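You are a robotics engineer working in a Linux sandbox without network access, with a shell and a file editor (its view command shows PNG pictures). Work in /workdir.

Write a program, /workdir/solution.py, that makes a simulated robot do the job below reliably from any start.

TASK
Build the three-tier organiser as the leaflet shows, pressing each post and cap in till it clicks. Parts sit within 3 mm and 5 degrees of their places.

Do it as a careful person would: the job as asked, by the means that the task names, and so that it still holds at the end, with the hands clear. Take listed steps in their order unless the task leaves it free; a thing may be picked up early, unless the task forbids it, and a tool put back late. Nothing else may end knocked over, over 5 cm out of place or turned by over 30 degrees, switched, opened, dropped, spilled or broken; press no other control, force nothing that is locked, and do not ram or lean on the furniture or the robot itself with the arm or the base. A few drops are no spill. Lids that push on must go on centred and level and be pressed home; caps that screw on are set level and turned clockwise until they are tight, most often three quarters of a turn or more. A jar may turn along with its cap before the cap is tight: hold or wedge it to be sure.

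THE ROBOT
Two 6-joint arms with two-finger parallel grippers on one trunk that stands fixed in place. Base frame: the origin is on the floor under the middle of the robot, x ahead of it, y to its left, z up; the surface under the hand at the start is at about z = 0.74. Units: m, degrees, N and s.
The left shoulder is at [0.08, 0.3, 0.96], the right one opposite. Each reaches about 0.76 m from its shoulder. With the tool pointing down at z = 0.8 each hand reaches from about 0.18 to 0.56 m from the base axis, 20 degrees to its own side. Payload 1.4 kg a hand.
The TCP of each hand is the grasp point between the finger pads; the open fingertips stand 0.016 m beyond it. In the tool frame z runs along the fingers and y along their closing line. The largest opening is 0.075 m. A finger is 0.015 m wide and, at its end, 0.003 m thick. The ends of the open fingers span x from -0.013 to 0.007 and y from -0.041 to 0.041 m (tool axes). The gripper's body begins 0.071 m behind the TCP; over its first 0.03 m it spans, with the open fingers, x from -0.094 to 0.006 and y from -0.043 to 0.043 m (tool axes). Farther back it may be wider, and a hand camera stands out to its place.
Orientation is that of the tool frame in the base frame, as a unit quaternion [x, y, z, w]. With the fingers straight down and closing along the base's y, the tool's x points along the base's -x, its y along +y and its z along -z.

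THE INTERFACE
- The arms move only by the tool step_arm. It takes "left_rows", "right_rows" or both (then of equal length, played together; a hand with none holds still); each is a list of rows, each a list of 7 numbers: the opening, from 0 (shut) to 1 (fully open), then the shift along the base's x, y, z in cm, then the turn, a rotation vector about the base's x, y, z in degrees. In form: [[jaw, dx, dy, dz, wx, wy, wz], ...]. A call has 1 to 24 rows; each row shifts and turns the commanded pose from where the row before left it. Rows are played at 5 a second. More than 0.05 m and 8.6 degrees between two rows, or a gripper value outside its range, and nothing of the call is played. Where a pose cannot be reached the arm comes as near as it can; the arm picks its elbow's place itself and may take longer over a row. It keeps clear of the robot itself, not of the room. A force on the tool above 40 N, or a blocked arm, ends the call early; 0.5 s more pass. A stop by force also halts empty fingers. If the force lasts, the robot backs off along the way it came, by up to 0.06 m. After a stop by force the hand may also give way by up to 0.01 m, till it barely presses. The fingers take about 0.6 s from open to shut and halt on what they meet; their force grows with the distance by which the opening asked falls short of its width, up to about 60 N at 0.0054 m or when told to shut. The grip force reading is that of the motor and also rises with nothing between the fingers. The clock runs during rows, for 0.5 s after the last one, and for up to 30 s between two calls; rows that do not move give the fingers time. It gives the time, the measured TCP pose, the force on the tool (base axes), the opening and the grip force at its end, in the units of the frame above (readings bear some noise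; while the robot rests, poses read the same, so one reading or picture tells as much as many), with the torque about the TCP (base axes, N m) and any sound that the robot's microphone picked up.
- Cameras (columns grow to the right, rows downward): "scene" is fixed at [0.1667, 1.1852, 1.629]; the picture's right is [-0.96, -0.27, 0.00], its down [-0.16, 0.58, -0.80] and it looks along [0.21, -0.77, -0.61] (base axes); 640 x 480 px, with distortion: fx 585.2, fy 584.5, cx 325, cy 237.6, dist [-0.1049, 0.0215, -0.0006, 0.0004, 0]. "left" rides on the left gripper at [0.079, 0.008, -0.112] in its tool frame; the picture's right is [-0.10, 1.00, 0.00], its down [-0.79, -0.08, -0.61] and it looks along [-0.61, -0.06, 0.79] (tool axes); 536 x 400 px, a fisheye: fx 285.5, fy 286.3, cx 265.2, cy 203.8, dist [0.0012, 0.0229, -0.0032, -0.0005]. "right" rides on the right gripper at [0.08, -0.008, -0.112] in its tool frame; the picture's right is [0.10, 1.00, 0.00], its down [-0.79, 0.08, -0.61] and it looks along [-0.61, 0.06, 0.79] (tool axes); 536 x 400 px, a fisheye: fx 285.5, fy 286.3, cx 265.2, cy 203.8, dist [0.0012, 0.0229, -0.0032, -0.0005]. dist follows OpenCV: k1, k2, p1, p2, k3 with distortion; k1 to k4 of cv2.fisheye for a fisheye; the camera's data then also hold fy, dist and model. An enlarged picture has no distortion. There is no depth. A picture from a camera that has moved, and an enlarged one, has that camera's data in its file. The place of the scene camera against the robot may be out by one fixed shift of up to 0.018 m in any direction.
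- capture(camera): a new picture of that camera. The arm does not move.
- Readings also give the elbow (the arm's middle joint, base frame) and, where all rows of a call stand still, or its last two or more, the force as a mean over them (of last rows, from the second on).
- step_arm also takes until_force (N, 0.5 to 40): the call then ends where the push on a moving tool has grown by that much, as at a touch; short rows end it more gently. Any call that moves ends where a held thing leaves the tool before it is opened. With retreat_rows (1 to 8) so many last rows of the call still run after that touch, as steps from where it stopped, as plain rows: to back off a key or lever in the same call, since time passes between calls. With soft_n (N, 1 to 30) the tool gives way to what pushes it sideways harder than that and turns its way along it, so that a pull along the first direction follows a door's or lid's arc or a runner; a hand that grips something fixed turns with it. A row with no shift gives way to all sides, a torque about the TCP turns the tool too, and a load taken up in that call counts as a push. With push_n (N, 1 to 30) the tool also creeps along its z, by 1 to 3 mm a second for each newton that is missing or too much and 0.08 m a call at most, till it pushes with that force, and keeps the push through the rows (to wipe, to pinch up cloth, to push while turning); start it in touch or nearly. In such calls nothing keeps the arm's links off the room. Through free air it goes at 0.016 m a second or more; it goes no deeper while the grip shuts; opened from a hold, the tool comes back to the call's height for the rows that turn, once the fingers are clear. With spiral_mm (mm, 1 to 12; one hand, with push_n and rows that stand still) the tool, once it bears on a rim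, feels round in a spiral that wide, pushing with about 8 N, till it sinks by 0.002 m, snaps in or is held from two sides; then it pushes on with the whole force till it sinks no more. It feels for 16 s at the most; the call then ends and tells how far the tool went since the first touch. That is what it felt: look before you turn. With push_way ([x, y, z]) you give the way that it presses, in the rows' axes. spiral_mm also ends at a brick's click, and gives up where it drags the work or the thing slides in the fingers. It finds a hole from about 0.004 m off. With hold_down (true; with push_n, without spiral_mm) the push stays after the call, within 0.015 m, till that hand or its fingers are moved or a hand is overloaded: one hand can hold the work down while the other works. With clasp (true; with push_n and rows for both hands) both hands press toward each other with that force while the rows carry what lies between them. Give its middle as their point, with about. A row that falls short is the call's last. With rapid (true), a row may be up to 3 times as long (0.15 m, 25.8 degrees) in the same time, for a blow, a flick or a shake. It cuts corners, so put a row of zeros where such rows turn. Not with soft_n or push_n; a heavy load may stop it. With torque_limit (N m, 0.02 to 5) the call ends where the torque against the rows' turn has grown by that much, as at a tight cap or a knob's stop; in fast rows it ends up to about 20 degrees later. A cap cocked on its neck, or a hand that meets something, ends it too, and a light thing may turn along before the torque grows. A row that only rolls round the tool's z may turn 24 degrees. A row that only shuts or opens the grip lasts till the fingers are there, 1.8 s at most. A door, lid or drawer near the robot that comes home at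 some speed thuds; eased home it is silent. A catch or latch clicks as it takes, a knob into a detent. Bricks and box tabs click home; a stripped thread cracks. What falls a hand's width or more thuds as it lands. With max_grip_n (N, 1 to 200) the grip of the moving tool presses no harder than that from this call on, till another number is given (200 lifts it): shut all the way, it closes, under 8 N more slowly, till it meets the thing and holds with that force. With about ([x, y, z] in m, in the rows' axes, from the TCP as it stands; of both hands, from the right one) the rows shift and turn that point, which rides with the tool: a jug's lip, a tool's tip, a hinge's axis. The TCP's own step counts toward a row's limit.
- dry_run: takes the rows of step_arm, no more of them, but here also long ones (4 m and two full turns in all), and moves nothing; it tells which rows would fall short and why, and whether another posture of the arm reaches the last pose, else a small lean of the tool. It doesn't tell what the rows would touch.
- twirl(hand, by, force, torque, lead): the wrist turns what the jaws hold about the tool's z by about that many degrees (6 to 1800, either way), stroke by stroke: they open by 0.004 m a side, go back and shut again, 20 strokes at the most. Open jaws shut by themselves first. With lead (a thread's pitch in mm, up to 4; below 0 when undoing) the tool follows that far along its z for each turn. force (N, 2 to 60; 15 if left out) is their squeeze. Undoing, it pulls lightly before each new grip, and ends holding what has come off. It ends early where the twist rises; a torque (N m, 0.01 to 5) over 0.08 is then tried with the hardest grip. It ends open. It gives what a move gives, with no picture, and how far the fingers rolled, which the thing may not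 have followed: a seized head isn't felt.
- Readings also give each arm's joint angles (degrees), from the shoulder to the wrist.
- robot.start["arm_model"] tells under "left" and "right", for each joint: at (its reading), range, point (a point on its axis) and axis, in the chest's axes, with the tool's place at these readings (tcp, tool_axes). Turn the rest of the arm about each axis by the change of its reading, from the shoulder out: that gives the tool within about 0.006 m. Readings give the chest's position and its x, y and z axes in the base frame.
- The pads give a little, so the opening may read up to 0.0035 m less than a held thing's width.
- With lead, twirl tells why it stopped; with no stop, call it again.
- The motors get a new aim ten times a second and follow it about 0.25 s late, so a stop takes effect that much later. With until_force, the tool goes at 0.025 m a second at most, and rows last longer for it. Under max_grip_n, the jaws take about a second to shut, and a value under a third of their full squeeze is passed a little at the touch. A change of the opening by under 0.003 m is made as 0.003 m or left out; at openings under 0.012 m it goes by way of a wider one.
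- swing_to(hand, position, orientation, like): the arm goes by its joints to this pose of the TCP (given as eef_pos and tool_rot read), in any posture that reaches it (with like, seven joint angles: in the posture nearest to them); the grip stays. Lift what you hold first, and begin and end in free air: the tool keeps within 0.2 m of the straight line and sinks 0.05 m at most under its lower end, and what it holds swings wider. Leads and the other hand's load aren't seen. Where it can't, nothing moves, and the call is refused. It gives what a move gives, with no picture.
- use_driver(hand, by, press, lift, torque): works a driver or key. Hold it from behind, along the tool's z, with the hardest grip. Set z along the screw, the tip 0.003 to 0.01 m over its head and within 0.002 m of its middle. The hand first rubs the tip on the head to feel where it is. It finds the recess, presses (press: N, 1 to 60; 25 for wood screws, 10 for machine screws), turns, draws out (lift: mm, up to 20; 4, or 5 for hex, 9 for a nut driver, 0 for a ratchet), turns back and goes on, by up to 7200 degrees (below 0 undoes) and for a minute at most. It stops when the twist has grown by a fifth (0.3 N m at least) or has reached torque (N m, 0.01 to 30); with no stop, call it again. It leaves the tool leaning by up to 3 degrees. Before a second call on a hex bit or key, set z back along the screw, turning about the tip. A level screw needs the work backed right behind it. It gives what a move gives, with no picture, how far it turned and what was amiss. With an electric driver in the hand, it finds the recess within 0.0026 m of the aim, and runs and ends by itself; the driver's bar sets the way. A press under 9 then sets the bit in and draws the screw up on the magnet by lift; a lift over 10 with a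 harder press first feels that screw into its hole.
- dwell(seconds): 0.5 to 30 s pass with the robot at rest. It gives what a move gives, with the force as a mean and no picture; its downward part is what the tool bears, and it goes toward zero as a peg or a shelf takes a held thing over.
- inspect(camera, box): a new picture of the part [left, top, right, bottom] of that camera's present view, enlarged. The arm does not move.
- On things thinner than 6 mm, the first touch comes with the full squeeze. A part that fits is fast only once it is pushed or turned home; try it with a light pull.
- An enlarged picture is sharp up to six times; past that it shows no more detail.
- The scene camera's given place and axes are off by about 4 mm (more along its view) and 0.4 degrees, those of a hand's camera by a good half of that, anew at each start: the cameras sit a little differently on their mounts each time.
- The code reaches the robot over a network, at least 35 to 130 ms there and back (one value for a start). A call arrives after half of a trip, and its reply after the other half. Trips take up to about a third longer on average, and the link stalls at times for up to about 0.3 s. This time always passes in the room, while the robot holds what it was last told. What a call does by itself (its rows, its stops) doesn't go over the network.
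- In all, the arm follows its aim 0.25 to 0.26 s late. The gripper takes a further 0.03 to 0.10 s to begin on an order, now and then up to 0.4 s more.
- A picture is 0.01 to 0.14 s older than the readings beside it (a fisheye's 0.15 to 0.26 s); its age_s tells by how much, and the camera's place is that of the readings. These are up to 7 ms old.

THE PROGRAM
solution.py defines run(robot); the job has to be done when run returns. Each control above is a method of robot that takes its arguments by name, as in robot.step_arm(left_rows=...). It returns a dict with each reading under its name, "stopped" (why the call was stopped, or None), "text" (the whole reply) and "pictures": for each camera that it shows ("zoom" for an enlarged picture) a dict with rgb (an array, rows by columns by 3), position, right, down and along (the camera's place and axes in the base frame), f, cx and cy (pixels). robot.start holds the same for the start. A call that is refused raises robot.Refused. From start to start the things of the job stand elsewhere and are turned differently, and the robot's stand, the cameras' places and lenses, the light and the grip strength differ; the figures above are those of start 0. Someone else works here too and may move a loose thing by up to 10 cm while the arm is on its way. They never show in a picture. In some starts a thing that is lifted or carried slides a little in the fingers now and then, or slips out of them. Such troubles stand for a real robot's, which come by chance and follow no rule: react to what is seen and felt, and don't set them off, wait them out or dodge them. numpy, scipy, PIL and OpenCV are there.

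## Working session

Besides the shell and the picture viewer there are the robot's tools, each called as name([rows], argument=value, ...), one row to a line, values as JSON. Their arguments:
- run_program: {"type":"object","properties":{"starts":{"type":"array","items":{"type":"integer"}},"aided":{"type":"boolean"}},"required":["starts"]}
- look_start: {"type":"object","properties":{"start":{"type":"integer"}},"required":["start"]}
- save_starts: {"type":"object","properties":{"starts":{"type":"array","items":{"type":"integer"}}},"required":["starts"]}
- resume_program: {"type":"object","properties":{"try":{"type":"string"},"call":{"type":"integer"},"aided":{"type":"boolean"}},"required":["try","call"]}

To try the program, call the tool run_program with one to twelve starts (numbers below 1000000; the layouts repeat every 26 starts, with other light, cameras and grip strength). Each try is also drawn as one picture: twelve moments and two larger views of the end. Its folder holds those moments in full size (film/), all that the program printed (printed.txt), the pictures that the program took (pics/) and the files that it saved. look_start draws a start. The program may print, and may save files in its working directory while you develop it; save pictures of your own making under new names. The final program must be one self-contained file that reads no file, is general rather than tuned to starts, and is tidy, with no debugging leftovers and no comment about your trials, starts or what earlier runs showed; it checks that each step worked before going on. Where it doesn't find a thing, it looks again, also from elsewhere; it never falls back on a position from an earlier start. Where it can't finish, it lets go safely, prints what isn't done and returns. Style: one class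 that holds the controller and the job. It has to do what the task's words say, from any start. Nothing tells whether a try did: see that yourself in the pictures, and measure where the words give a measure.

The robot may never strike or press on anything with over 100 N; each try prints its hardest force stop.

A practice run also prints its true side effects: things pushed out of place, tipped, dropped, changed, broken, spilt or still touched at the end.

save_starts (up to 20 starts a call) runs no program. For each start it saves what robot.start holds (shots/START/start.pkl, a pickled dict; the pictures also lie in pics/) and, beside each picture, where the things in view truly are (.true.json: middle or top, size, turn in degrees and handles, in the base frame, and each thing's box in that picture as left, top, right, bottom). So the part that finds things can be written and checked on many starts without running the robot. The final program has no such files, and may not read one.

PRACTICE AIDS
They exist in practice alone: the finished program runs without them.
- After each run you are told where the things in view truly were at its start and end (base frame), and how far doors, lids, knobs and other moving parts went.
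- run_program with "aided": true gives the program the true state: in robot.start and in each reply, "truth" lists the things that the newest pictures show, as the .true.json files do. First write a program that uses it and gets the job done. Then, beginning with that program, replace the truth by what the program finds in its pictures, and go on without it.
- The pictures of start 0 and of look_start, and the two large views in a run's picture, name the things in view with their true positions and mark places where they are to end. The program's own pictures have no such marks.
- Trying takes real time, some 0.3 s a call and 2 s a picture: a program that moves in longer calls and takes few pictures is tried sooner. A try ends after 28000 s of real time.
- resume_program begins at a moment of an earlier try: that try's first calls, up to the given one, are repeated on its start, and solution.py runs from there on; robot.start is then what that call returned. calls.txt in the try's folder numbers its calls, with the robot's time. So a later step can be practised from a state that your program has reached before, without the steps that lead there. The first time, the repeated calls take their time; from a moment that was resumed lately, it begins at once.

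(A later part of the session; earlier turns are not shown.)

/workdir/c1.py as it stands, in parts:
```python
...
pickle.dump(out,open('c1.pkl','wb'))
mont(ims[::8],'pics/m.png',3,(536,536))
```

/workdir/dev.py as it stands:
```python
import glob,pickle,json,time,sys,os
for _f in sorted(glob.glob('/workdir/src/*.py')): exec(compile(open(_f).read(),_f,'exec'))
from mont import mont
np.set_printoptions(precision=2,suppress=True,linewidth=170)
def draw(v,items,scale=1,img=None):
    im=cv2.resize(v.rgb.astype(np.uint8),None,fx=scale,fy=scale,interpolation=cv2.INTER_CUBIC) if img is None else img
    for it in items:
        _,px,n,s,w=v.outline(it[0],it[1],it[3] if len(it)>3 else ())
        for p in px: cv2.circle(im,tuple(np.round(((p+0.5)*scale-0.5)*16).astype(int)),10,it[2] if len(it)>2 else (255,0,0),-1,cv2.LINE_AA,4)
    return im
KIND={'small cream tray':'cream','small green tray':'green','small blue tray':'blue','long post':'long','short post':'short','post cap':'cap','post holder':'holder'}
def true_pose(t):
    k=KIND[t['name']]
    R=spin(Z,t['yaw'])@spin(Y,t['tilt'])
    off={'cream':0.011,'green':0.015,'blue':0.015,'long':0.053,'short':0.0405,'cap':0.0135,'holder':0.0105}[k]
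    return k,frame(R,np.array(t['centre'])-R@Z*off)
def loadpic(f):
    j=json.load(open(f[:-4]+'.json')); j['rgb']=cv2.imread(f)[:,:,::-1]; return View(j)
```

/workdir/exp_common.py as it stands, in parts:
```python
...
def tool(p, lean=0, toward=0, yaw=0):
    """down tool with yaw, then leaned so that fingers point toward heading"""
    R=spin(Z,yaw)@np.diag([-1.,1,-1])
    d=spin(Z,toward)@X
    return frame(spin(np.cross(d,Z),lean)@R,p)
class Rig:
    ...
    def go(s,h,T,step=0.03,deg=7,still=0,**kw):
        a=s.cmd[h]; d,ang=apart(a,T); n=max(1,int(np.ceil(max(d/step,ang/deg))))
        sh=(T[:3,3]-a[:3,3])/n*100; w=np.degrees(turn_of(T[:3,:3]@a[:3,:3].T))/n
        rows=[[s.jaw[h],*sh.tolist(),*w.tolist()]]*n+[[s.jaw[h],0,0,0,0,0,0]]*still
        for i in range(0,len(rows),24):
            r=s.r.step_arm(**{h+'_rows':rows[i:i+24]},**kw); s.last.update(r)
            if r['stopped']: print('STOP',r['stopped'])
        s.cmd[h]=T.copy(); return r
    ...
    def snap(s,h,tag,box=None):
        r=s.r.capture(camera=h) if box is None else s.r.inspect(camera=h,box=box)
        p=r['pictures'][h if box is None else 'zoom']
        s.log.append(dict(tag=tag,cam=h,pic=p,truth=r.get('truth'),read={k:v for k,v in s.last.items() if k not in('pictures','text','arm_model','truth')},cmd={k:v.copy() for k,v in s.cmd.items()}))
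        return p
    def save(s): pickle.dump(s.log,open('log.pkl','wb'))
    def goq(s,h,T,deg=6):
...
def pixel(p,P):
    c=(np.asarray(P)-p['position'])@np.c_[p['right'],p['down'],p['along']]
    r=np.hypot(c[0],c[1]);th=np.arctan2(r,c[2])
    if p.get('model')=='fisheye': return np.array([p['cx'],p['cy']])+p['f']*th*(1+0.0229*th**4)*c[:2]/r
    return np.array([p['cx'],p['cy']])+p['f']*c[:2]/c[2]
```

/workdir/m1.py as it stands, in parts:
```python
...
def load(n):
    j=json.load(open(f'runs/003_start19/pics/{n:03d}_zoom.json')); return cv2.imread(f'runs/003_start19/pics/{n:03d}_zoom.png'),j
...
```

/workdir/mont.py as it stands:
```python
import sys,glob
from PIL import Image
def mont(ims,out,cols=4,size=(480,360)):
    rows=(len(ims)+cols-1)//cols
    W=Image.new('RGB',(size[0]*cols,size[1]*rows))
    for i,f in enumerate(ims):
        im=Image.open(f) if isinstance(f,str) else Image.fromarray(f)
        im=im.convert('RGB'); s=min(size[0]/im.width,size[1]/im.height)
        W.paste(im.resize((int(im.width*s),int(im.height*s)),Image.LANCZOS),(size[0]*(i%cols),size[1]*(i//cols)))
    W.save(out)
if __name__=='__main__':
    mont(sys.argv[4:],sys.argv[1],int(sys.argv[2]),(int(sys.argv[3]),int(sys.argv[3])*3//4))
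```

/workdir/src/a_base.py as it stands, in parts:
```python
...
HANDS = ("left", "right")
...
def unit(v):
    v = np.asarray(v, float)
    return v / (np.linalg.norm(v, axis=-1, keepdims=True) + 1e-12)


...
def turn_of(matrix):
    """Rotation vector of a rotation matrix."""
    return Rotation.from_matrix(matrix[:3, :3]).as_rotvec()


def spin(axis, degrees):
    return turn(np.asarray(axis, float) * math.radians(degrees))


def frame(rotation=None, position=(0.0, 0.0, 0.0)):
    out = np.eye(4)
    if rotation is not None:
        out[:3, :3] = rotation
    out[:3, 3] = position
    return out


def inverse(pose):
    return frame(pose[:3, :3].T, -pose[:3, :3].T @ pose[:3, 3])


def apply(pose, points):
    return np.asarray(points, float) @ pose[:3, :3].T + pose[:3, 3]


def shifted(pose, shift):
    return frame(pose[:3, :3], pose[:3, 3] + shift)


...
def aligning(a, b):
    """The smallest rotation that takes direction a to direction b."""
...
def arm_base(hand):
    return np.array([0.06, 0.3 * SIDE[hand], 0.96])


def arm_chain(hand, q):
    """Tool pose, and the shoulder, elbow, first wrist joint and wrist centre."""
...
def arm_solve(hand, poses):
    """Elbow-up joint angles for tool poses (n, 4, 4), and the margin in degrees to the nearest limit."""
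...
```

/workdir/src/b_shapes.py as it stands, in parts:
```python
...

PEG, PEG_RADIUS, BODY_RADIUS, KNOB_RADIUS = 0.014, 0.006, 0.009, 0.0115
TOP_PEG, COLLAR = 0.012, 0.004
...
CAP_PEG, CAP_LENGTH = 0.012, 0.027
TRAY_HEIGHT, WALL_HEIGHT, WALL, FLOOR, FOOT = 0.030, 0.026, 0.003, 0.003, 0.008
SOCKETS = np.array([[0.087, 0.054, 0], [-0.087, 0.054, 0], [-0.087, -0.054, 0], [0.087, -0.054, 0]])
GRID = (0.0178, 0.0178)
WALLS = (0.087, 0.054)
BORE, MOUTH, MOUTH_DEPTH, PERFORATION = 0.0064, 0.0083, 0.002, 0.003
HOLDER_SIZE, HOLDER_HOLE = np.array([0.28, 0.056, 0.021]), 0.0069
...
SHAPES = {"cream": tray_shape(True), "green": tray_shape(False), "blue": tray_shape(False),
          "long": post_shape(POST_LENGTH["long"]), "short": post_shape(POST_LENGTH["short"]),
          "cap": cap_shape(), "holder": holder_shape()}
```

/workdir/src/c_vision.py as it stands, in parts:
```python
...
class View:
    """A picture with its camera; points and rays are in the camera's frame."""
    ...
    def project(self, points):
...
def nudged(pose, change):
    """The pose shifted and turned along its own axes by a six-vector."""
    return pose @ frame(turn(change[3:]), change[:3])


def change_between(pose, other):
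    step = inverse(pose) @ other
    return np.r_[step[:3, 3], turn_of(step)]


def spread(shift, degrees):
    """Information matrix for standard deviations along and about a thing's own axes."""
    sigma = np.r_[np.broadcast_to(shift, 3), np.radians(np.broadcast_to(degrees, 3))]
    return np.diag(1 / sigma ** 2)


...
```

```bash
cd /workdir; python3 - <<'E'
s=open('src/b_shapes.py').read()
s=s.replace('0.014, 0.006, 0.009, 0.0115','0.014, 0.006, 0.009, 0.0113').replace('0.030, 0.026, 0.003, 0.003, 0.008','0.030, 0.0255, 0.0028, 0.0028, 0.008')
s=s.replace('0.087, 0.054','0.0872, 0.0542').replace('0.087, -0.054','0.0872, -0.0542').replace('0.0064, 0.0083','0.0063, 0.0083')
open('src/b_shapes.py','w').write(s)
E
cat > c3.py <<'E'
exec(open('dev.py').read())
O=[o for o in pickle.load(open('c1.pkl','rb')) if o['score']>0.6]
TP={'cream':frame(spin(Z,-90),[0.49,-0.07,0.748]),'green':frame(spin(Z,54),[0.549,0.183,0.74]),'blue':frame(spin(Z,-171),[0.699,-0.27,0.74])}
D=[]
for o in O:
    v=View(o['l']['pic']);k=o['k'];h=o['l']['cam'];f=Fit([v],SHAPES[k],o['pose'],spread(0.03,6),0.002,TINTS[k])
    q=np.array(o['l']['read'][h+'_joint angles'])[[0,1,3,4,5,6]]
    mount=inverse(o['read'])@v.pose
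    Tt=TP[k]@inverse(f.pose)@inverse(mount)
    qr=arm_solve(h,o['read'])[0][0];qc=arm_solve(h,o['l']['cmd'][h])[0][0]
    D.append(dict(h=h,k=k,q=qr,qc=qc,seen=f.pose,mount=mount,read=o['read']))
    print(h,k,qr.round(0),'d',arm_solve(h,Tt)[0][0]-qr,'cmd',qc-qr)
pickle.dump(D,open('c3.pkl','wb'))
E
python3 c3.py
```

```text
left green [ 6. 25. 87. 51. 87. 91.] d [ 0.01 -1.29  2.   -2.53  1.26  2.66] cmd [ 0.18  0.52 -0.5  -0.55 -0.63  0.41]
left green [ 18.  48.  51.  73.  89. -58.] d [ 0.85 -2.71  5.29 -4.65  0.92  3.66] cmd [ 0.08  0.76 -0.36  0.43  0.39 -0.49]
left green [ 1. 39. 76. 51. 77. 52.] d [ 0.46 -0.87  1.32 -2.17  1.35  2.87] cmd [-0.18 -1.04  0.44 -0.79 -0.62  0.69]
left green [  3.  -3. 130.  18.  82. 101.] d [-0.03 -1.11  0.91 -1.44  1.04  2.49] cmd [ 0.25 -0.36  0.18 -0.74  0.68  0.25]
left green [ 7. 25. 86. 48. 85. 52.] d [ 0.46 -0.77  0.96 -1.95  1.5   3.16] cmd [ 0.31  0.58 -0.53  0.63  0.6  -0.56]
left green [ 15.  20. 106.  32.  83. -84.] d [ 1.12 -1.78  2.93 -3.33  1.49  3.75] cmd [ 0.25 -0.82  0.65 -1.08 -0.28 -0.4 ]
left green [ 11.  35.  64.  68.  82. -38.] d [ 1.38 -1.97  3.34 -3.65  1.52  3.81] cmd [-0.41  1.06 -1.09  0.74 -0.58  0.19]
left green [ 20.  60.  32.  83.  91. -54.] d [ 0.88 -3.99  8.55 -6.46  0.7   3.56] cmd [ 0.27  0.15  0.94 -0.39  0.68 -0.69]
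left green [  7.   8. 116.  24.  78. -21.] d [ 1.67 -1.38  1.5  -2.44  2.14  3.76] cmd [-0.22 -1.05  0.87 -1.01 -0.58  0.46]
left green [ 40.   9. 121.  25. 131. 111.] d [ 0.05 -0.52  0.41 -1.04  0.99  2.92] cmd [ 0.27  0.68 -0.62  0.52  0.66  0.33]
left cream [ 53.  57.  41.  68. 106. -45.] d [ 1.05 -1.73  4.78 -4.51  1.34  3.27] cmd [ 0.17  0.56 -0.01  0.19 -0.71 -0.52]
left cream [ 26.  -1. 125.  20.  69. -76.] d [ 2.04 -1.82  2.81 -3.7   1.99  3.67] cmd [-0.28 -0.6   0.53 -0.79 -0.84 -0.45]
left cream [28. 12. 97. 40. 72.  6.] d [ 1.13 -0.6   0.69 -2.12  1.75  3.07] cmd [ 0.15  0.46 -0.41  0.43  0.52  0.53]
left cream [ 29.   3. 123.  14.  72. -20.] d [ 1.6  -1.08  1.25 -2.4   2.27  3.3 ] cmd [ 0.25 -0.73  0.71 -1.09 -0.42 -0.38]
left cream [11. 38. 74. 58. 51. 93.] d [ 0.06 -0.84  2.83 -3.65  0.42  1.87] cmd [-0.27  0.7  -0.65  0.61 -0.85  0.37]
left cream [ 43.  26.  88.  39.  89. -41.] d [ 1.63 -0.8   2.05 -3.05  1.76  3.25] cmd [-0.38 -0.73 -0.05 -0.39 -0.6  -0.46]
left cream [ 27.  23.  97.  29.  66. -13.] d [ 1.46 -1.01  1.49 -2.66  1.86  3.17] cmd [-0.42 -0.79  0.21 -0.79 -0.72  0.26]
left cream [ 56.  20.  97.  34. 113.  28.] d [ 1.07  0.7  -0.39 -1.27  1.73  2.96] cmd [ 0.03 -0.55 -0.8   0.58  0.58  0.33]
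left cream [ 29.  44.  58.  58.  68. -25.] d [ 1.32 -2.01  3.87 -4.26  1.6   3.33] cmd [-0.21  1.52 -1.82  1.29 -0.59 -0.34]
left cream [ 19.   5. 123.  18.  57. -57.] d [ 1.86 -1.95  2.58 -3.61  1.92  3.8 ] cmd [-0.43 -0.47 -0.13 -0.31 -0.61 -0.4 ]
right cream [19. 46. 52. 76. 85. 68.] d [-0.81 -0.35  1.32 -1.5  -0.73  2.65] cmd [-0.1   0.26  0.3  -0.19 -0.72  0.37]
right cream [ 26.  22.  79.  67.  84. -93.] d [-0.66 -1.01  2.36 -2.06 -0.6   2.9 ] cmd [ 0.13 -0.57 -0.42  0.2  -0.47 -0.42]
right cream [  3.  13.  97.  57.  59. -94.] d [-0.04 -0.42  1.07 -1.33 -0.26  3.1 ] cmd [-0.24 -0.44 -0.15  0.01 -0.78 -0.24]
right cream [32. 21. 74. 68. 96. 66.] d [-1.08 -0.09  0.62 -1.1  -1.3   2.42] cmd [ 0.11  0.81 -0.75  0.31  0.55  0.33]
right cream [ 34.  32.  56.  81.  94. -39.] d [-0.92 -0.73  1.9  -1.65 -1.08  2.65] cmd [ 0.26  0.78 -0.83  0.48 -0.66 -0.23]
right cream [ -2.  12. 128.  10.  51.  33.] d [-0.43  0.51 -0.24 -0.71 -0.9   2.64] cmd [-0.05 -0.91  0.54 -0.75 -0.57  1.01]
right cream [ 5. 37. 76. 64. 63. 99.] d [-1.4  -0.46  2.37 -2.72 -1.58  2.14] cmd [ 0.3   0.66 -0.76  0.75  0.74  0.9 ]
right cream [ 46.  30.  81.  55. 115.  18.] d [-0.92 -0.14  0.63 -1.06 -1.3   2.65] cmd [ 0.14 -1.2   0.77 -0.81  0.44 -0.66]
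right cream [17. 18. 94. 49. 80. 62.] d [-0.77  0.3   0.12 -0.76 -1.1   2.43] cmd [-0.18 -0.75  0.19 -0.31 -0.7   0.78]
right cream [ 43.   1. 131.  12. 105. -36.] d [-0.81  0.13  0.01 -0.53 -1.16  2.84] cmd [ 0.06 -1.    0.43 -0.33  0.42 -0.55]
right cream [ 43.  25.  96.  42. 105. -70.] d [-0.48 -0.18  0.71 -0.96 -0.81  2.98] cmd [-0.05  0.83 -1.04  0.85 -0.65 -0.57]
right cream [ 56.  37.  61.  80. 119. -40.] d [-0.9  -0.11  0.66 -0.94 -1.19  2.72] cmd [ 0.33  1.15 -1.21  0.86  0.5   0.7 ]
right blue [ 22.  41.  58.  57. 118.  -1.] d [-1.01 -1.76  3.62 -3.25 -1.69  1.64] cmd [-0.35  1.02 -0.85  0.1  -0.58  0.3 ]
right blue [ 12.  40.  60.  55. 103. -12.] d [-1.   -0.85  2.35 -2.35 -1.53  1.98] cmd [-0.11 -0.32 -1.8   0.86 -0.8  -0.41]
right blue [ 11.  42.  64.  49. 110. 105.] d [-1.16 -1.62  3.43 -3.39 -1.82  1.53] cmd [-0.1   0.42  0.49 -0.31  0.65  0.5 ]
right blue [-12.  42.  54.  59.  68.  11.] d [-0.65  0.09  0.8  -1.41 -1.18  2.17] cmd [-0.31  0.11  0.15  0.11 -0.95 -0.46]
right blue [-23.  58.  37.  69.  52.  64.] d [-0.5  -0.33  1.65 -2.   -0.96  2.24] cmd [-0.25  0.92 -0.09  0.01 -0.73  0.48]
right blue [ 22.  25.  93.  29. 119.  26.] d [-1.56 -0.77  1.77 -2.43 -2.13  1.56] cmd [ 0.49 -0.98  0.69 -0.65  0.79 -0.18]
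right blue [ 11.  12. 112.  15. 104.  66.] d [-1.61 -0.3   1.13 -2.13 -2.35  1.45] cmd [-0.19 -0.99  0.8  -0.82 -0.84  0.76]
right blue [-13.  34.  79.  35.  62. -20.] d [-0.47  0.5  -0.34 -0.4  -0.98  2.26] cmd [-0.03  0.69 -0.43  0.22 -0.58 -0.19]
right blue [-7. 48. 59. 45. 79. 70.] d [-1.27 -0.36  1.65 -2.22 -1.71  1.95] cmd [ 0.28  1.05 -0.84  0.41  0.64  0.66]
right blue [  9.  16. 103.  23.  97. -38.] d [-1.17  0.06  0.7  -1.47 -1.58  2.14] cmd [ 0.22 -1.08  0.54 -0.37  0.34 -0.28]
right blue [  20.   57.   47.   61.  117. -109.] d [-0.93 -2.73  6.08 -4.78 -0.92  2.14] cmd [ 0.33  1.44 -1.54  0.89  0.85 -0.15]
right blue [ 18.  21. 113.   5. 111. -76.] d [-0.87  0.08  0.93 -1.94 -1.37  2.07] cmd [-0.11 -0.79  0.19 -0.4  -0.48  0.8 ]
```

```bash
cd /workdir; cat > c4.py <<'E'
exec(open('dev.py').read())
D=pickle.load(open('c3.pkl','rb'))
TP={'cream':frame(spin(Z,-90),[0.49,-0.07,0.748]),'green':frame(spin(Z,54),[0.549,0.183,0.74]),'blue':frame(spin(Z,-171),[0.699,-0.27,0.74])}
def grav(h,q):
    T,p=arm_chain(h,q); g=apply(T,[-0.04,0,-0.1]); out=unit((p[3]-arm_base(h))*[1,1,0]); 
    if out@X<0 and 0: out=-out
    ms=[((p[0]+p[1])/2,1.2),((p[1]+p[2])/2,1.0),((p[2]+p[3])/2,0.5),(g,0.9)]
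    t=[sum(m*9.8*((c-p[j])@out) for c,m in ms[j:]) for j in range(3)]
    side=np.cross(Z,out)
    a5=unit(np.cross(side,T[:3,2]));a6=T[:3,2]
    tq=np.cross(g-p[3],-0.9*9.8*Z)
    return np.array([0,t[0],t[1],t[2],tq@a5,tq@a6])
def fit(use):
    names=dict(dq=12,toolp=6,toolr=6,base=12,flex=6,back=6,tray=9,scale=1,gain=12)
    sig=dict(dq=3,toolp=.01,toolr=.02,base=.01,flex=1,back=1,tray=.0004,scale=.005,gain=0.02)
    use=[n for n in names if n in use]
    def un(x):
        o={n:np.zeros(names[n]) for n in names};i=0
        for n in use:o[n]=x[i:i+names[n]]*sig[n];i+=names[n]
        return o
    for d in D: d['g']=grav(d['h'],d['q'])
    def res(x,raw=False):
        o=un(x);R=[]
        for d in D:
            i=HANDS.index(d['h']);j=list(TP).index(d['k'])
            q=d['q']+o['dq'][6*i:6*i+6]+o['flex']*d['g']+o['back']*np.clip((d['qc']-d['q'])/0.3,-1,1)+o['gain'][6*i:6*i+6]*(d['q']-[0,20,90,50,90,0])
            B=frame(None,arm_base(d['h']));b=o['base'][6*i:6*i+6]
            T=nudged(B,b)@inverse(B)@arm_chain(d['h'],q)[0]
            T=nudged(T,np.r_[o['toolp'][3*i:3*i+3],o['toolr'][3*i:3*i+3]])
            t=o['tray'][3*j:3*j+3];W=nudged(TP[d['k']],np.array([t[0],t[1],0,0,0,t[2]*12]))
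            S=d['seen'].copy();S[:3,3]*=1+o['scale'][0]
            e=change_between(W,T@d['mount']@S)
            R.append(np.r_[e[:3]*1000,np.degrees(e[3:])])
        R=np.array(R)
        if raw: return R
        return np.r_[(R/[.7,.7,.7,.2,.2,.2]).ravel(),x]
    s=least_squares(res,np.zeros(sum(names[n] for n in use)))
    print(use,'rms',np.sqrt((res(s.x,True)**2).mean(0)))
    o=un(s.x)
    for n in use: print('    ',n,o[n]*(1000 if n in('toolp','tray','scale','base','toolr') else 1))
fit(['dq','tray','scale']);fit(['dq','tray','scale','toolp']);fit(['dq','tray','scale','toolp','flex']);fit(['dq','tray','scale','toolp','flex','back']);fit(['dq','tray','scale','toolp','flex','base','toolr','back']);fit(['dq','tray','scale','toolp','flex','base','toolr','back','gain'])
E
time python3 c4.py
```

```text
['dq', 'tray', 'scale'] rms [2.07 1.68 1.79 0.26 0.28 0.17]
     dq [ 0.5  -0.65  0.8  -1.86  0.8   2.19 -0.73 -0.11  0.32 -0.82 -0.85  3.09]
     tray [-0.48  2.25 -0.56  0.28 -2.56 -1.37 -0.95  1.13 -1.38]
     scale [8.19]
['dq', 'toolp', 'tray', 'scale'] rms [1.13 1.15 1.44 0.28 0.27 0.18]
     dq [ 0.26 -0.61  1.1  -2.09  0.72  1.85 -0.72 -0.05  0.26 -0.79 -0.8   3.06]
     toolp [-3.39 -2.86  0.75 -0.05  1.05  1.92]
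     tray [-0.51  1.88 -0.58  0.97 -2.   -1.49 -0.83  0.89 -1.37]
     scale [1.84]
['dq', 'toolp', 'flex', 'tray', 'scale'] rms [1.04 1.04 1.12 0.28 0.3  0.18]
     dq [ 0.34 -1.34  1.58 -2.37  0.78  1.95 -0.71 -1.    0.72 -0.9  -0.82  3.05]
     toolp [-3.19 -2.85 -1.41  0.38  1.18  0.89]
     flex [-0.    0.06  0.02 -0.24  0.29  0.33]
     tray [-0.39  0.85 -0.56  0.36 -1.28 -1.45 -0.24  0.55 -1.32]
     scale [6.]
['dq', 'toolp', 'flex', 'back', 'tray', 'scale'] rms [0.81 0.73 1.02 0.27 0.29 0.14]
     dq [ 0.35 -1.23  1.54 -2.47  0.76  1.98 -0.7  -1.04  0.82 -0.99 -0.84  3.04]
     toolp [-3.   -2.7  -2.72  0.16  0.96  0.01]
     flex [-0.    0.07  0.01 -0.24  0.26  0.01]
     back [-0.19 -0.06 -0.02  0.02 -0.08 -0.07]
     tray [-0.21  0.82 -0.59  0.7  -1.34 -1.37 -0.19  0.36 -1.27]
     scale [7.01]
['dq', 'toolp', 'toolr', 'base', 'flex', 'back', 'tray', 'scale'] rms [0.6  0.49 0.46 0.15 0.2  0.09]
     dq [-0.09 -0.19  0.09 -1.77  0.33  2.01 -0.28 -0.85  0.13 -0.55 -0.74  2.61]
     toolp [-3.   -2.98 -0.34 -0.72  0.67  1.18]
     toolr [-5.6  -2.   -4.6  -3.26  4.23  6.52]
     base [-7.52 -1.1  -1.57  6.36 -8.11  0.06 -1.22 -4.08 -2.27  0.24  1.45 -0.18]
     flex [ 0.    0.04  0.    0.04  0.27 -0.09]
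     back [-0.18 -0.03 -0.01 -0.02 -0.07 -0.04]
     tray [ 0.29 -0.14  0.13  0.33  0.41 -0.51 -0.25  0.26 -0.63]
     scale [6.31]
['dq', 'toolp', 'toolr', 'base', 'flex', 'back', 'tray', 'scale', 'gain'] rms [0.58 0.49 0.38 0.13 0.19 0.1 ]
     dq [-0.12 -0.53  0.41 -1.52  0.36  1.98 -0.32  0.37 -0.02 -1.02 -0.71  2.47]
     toolp [-3.41 -3.05 -0.32 -0.72  0.8   2.51]
     toolr [-5.74 -2.36 -4.5  -2.86  3.81  6.16]
     base [-5.62 -2.3  -4.86  5.98 -6.72  0.08 -3.63 -3.89  1.45  2.91 -0.44 -0.2 ]
     flex [-0.   -0.01 -0.01  0.17  0.57 -0.24]
     back [-0.18 -0.03 -0.01 -0.02 -0.07 -0.04]
     tray [-0.06 -0.13  0.14 -0.01  0.18 -0.5  -0.27  0.19 -0.56]
     scale [4.6]
     gain [ 0.    0.   -0.01 -0.01 -0.    0.   -0.   -0.    0.    0.    0.    0.  ]
real	0m15.014s
user	0m17.449s
sys	0m0.085s
```

```bash
cd /workdir
cat > k2.py <<'E'
exec(open('dev.py').read())
L=pickle.load(open('runs/005_start19/log.pkl','rb'))
def jac(h,q):
    T=arm_chain(h,q)[0];J=np.zeros((6,6))
    for j in range(6):
        U=arm_chain(h,q+np.eye(6)[j]*1e-3)[0];J[:,j]=np.r_[U[:3,3]-T[:3,3],turn_of(U[:3,:3]@T[:3,:3].T)]/np.radians(1e-3)
    return J
for h in HANDS:
    A=[];B=[]
    for l in L[::2]:
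        if l['cam']!=h: continue
        r=l['read'];q=np.array(r[h+'_joint angles'])[[0,1,3,4,5,6]];qc=arm_solve(h,l['cmd'][h])[0][0]
        A.append(np.radians(q-qc));B.append(jac(h,q).T@np.r_[r[h+'_mean force'],r[h+'_moment']])
    A=np.array(A);B=np.array(B)
    print(h,'K',(A*B).sum(0)/(A*A).sum(0),'corr',[round(np.corrcoef(A[:,j],B[:,j])[0,1],2) for j in range(6)],'tau',np.abs(B).mean(0))
E
python3 k2.py
cat > e3.py <<'E'
def run(robot):
    g=Rig(robot); h='left'; sc=robot.start['pictures']['scene']
    dq=np.array([0.26,-0.61,1.1,-2.09,0.72,1.85])
    eye=sc['position']+np.array([0.0128,-0.0095,-0.0095])
    for P,axis,sgn in (([0.45,0.33,1.0],1,1),([0.45,0.33,1.0],0,1),([0.45,0.33,1.0],0,-1)):
        d=unit(eye-P);best=None
        for sg in ((1,-1) if axis==1 else (sgn,)):
          for a in range(0,360,10):
            R=spin(d,a)@aligning(np.eye(3)[axis]*sg,d);T=frame(R,P);q,m=arm_solve(h,T)
            if m[0]>8 and (best is None or m[0]-abs(q[0,5])*.2>best[0]): best=(m[0]-abs(q[0,5])*.2,q[0])
        if best is None: print('none',axis,sgn); continue
        T=arm_chain(h,best[1]-dq)[0]
        g.goq(h,tool([0.35,0.35,1.08],40,0,0)); g.goq(h,T)
        for jaw in (1,0.25):
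            g.jaw[h]=jaw;g.go(h,T,still=5);print(g.last['left_opening'])
            u=pixel(sc,apply(T,[-0.02,0,-0.1]));g.snap('scene','g',[int(u[0]-150),int(u[1]-112),int(u[0]+150),int(u[1]+112)])
            u=pixel(sc,apply(T,[-0.01,0,-0.02]));g.snap('scene','g',[int(u[0]-60),int(u[1]-45),int(u[0]+60),int(u[1]+45)])
        g.jaw[h]=1
    g.save()
E
cat src/a_base.py exp_common.py e3.py > solution.py
```

```text
left K [ 33.9  -25.34  64.81 -47.86   0.68   1.88] corr [np.float64(0.42), np.float64(-0.85), np.float64(0.73), np.float64(-0.73), np.float64(0.01), np.float64(0.19)] tau [0.28 0.37 1.02 0.77 0.07 0.1 ]
right K [ 11.08 -15.95  38.29 -44.04   3.41   5.5 ] corr [np.float64(0.12), np.float64(-0.62), np.float64(0.52), np.float64(-0.55), np.float64(0.35), np.float64(0.4)] tau [0.32 0.32 0.93 0.7  0.1  0.1 ]
```

run_program(starts=[19])

```text
start 19: the program ran to its end; ended at 26 s after 16 calls; force stops 0; side effects: none; picture: runs/006_start19/film.png
truly, at the start (base frame, m): small cream tray middle [0.49, -0.07, 0.759], turned -90.0 degrees; small green tray middle [0.549, 0.183, 0.755], turned 54.0 degrees; small blue tray middle [0.699, -0.27, 0.755], turned -171.0 degrees; long post middle [0.387, 0.247, 0.8], turned -88.0 degrees; long post middle [0.388, 0.199, 0.8], turned -88.0 degrees; long post middle [0.39, 0.151, 0.8], turned -88.0 degrees; long post middle [0.391, 0.103, 0.8], turned -88.0 degrees; short post middle [0.524, -0.354, 0.75], turned -152.0 degrees; short post middle [0.628, -0.046, 0.75], turned 137.0 degrees; short post middle [0.577, -0.439, 0.75], turned 71.0 degrees; short post middle [0.351, -0.155, 0.75], turned -154.0 degrees; post cap middle [0.32, 0.223, 0.753], turned -70.0 degrees; post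 cap middle [0.556, 0.351, 0.753], turned -179.0 degrees; post cap middle [0.506, -0.236, 0.753], turned -88.0 degrees; post cap middle [0.323, -0.431, 0.753], turned 92.0 degrees; post holder middle [0.38, -0.37, 0.75], turned -90.0 degrees
truly, at the end (base frame, m): small cream tray middle [0.49, -0.07, 0.759], turned -90.0 degrees; small green tray middle [0.549, 0.183, 0.755], turned 54.0 degrees; small blue tray middle [0.699, -0.27, 0.755], turned -171.0 degrees; long post middle [0.387, 0.247, 0.8], turned -88.0 degrees; long post middle [0.388, 0.199, 0.8], turned -88.0 degrees; long post middle [0.39, 0.151, 0.8], turned -88.0 degrees; long post middle [0.391, 0.103, 0.8], turned -88.0 degrees; short post middle [0.524, -0.354, 0.75], turned -152.0 degrees; short post middle [0.628, -0.046, 0.75], turned 137.0 degrees; short post middle [0.577, -0.439, 0.75], turned 71.0 degrees; short post middle [0.351, -0.155, 0.75], turned -154.0 degrees; post cap middle [0.32, 0.223, 0.753], turned -70.0 degrees; post cap middle [0.556, 0.351, 0.753], turned -179.0 degrees; post cap middle [0.506, -0.236, 0.753], turned -88.0 degrees; post cap middle [0.323, -0.431, 0.753], turned 92.0 degrees; post holder middle [0.38, -0.37, 0.75], turned -90.0 degrees
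0.0749
0.0186
none 0 1
0.0749
0.019
```

```bash
cd /workdir; cat > g1.py <<'E'
exec(open('dev.py').read())
L=pickle.load(open('runs/006_start19/log.pkl','rb'));dq=np.array([0.26,-0.61,1.1,-2.09,0.72,1.85])
ims=[]
for i,l in enumerate(L):
    v=View(l['pic']);cam=shifted(v.pose,[0.0128,-0.0095,-0.0095]);h='left'
    q=np.array(l['read'][h+'_joint angles'])[[0,1,3,4,5,6]];T=nudged(arm_chain(h,q+dq)[0],np.array([-.003,-.003,0,0,0,0]))
    ax=0 if i<4 else 1
    fine=i%2; s=0.0002 if fine else 0.0005
    a=(np.arange(640)-(400 if (ax==0 and fine) else 320))*s; z=np.arange(640)*s-(0.10 if fine else 0.28)
    A,Zz=np.meshgrid(a,z);P=np.zeros((A.size,3));P[:,ax]=A.ravel();P[:,2]=Zz.ravel()
    if ax==1 and not fine: P[:,0]=-0.02
    uv=v.project(apply(inverse(cam)@T,P)).reshape(640,640,2).astype(np.float32)
    im=cv2.remap((255*(v.rgb/255)**0.6).astype(np.uint8),uv,None,cv2.INTER_CUBIC)
    st=0.01 if fine else 0.02
    ov=im.copy()
    for k in np.arange(-30,30):
        x=int(round((k*st-a[0])/s));y=int(round((k*st-z[0])/s));c=(255,0,0) if k==0 else (255,255,0)
        cv2.line(ov,(x,0),(x,639),c,1);cv2.line(ov,(0,y),(639,y),c,1)
        cv2.putText(im,str(int(round(k*st*1000))),(x-10,12),0,0.35,(255,0,0));cv2.putText(im,str(int(round(k*st*1000))),(0,y),0,0.35,(255,0,0))
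    ims.append(cv2.addWeighted(im,0.7,ov,0.3,0))
mont([ims[i] for i in (0,1,3,4,5,7)],'pics/m.png',3,(640,640))
E
python3 g1.py
```

```text
(no output)
```

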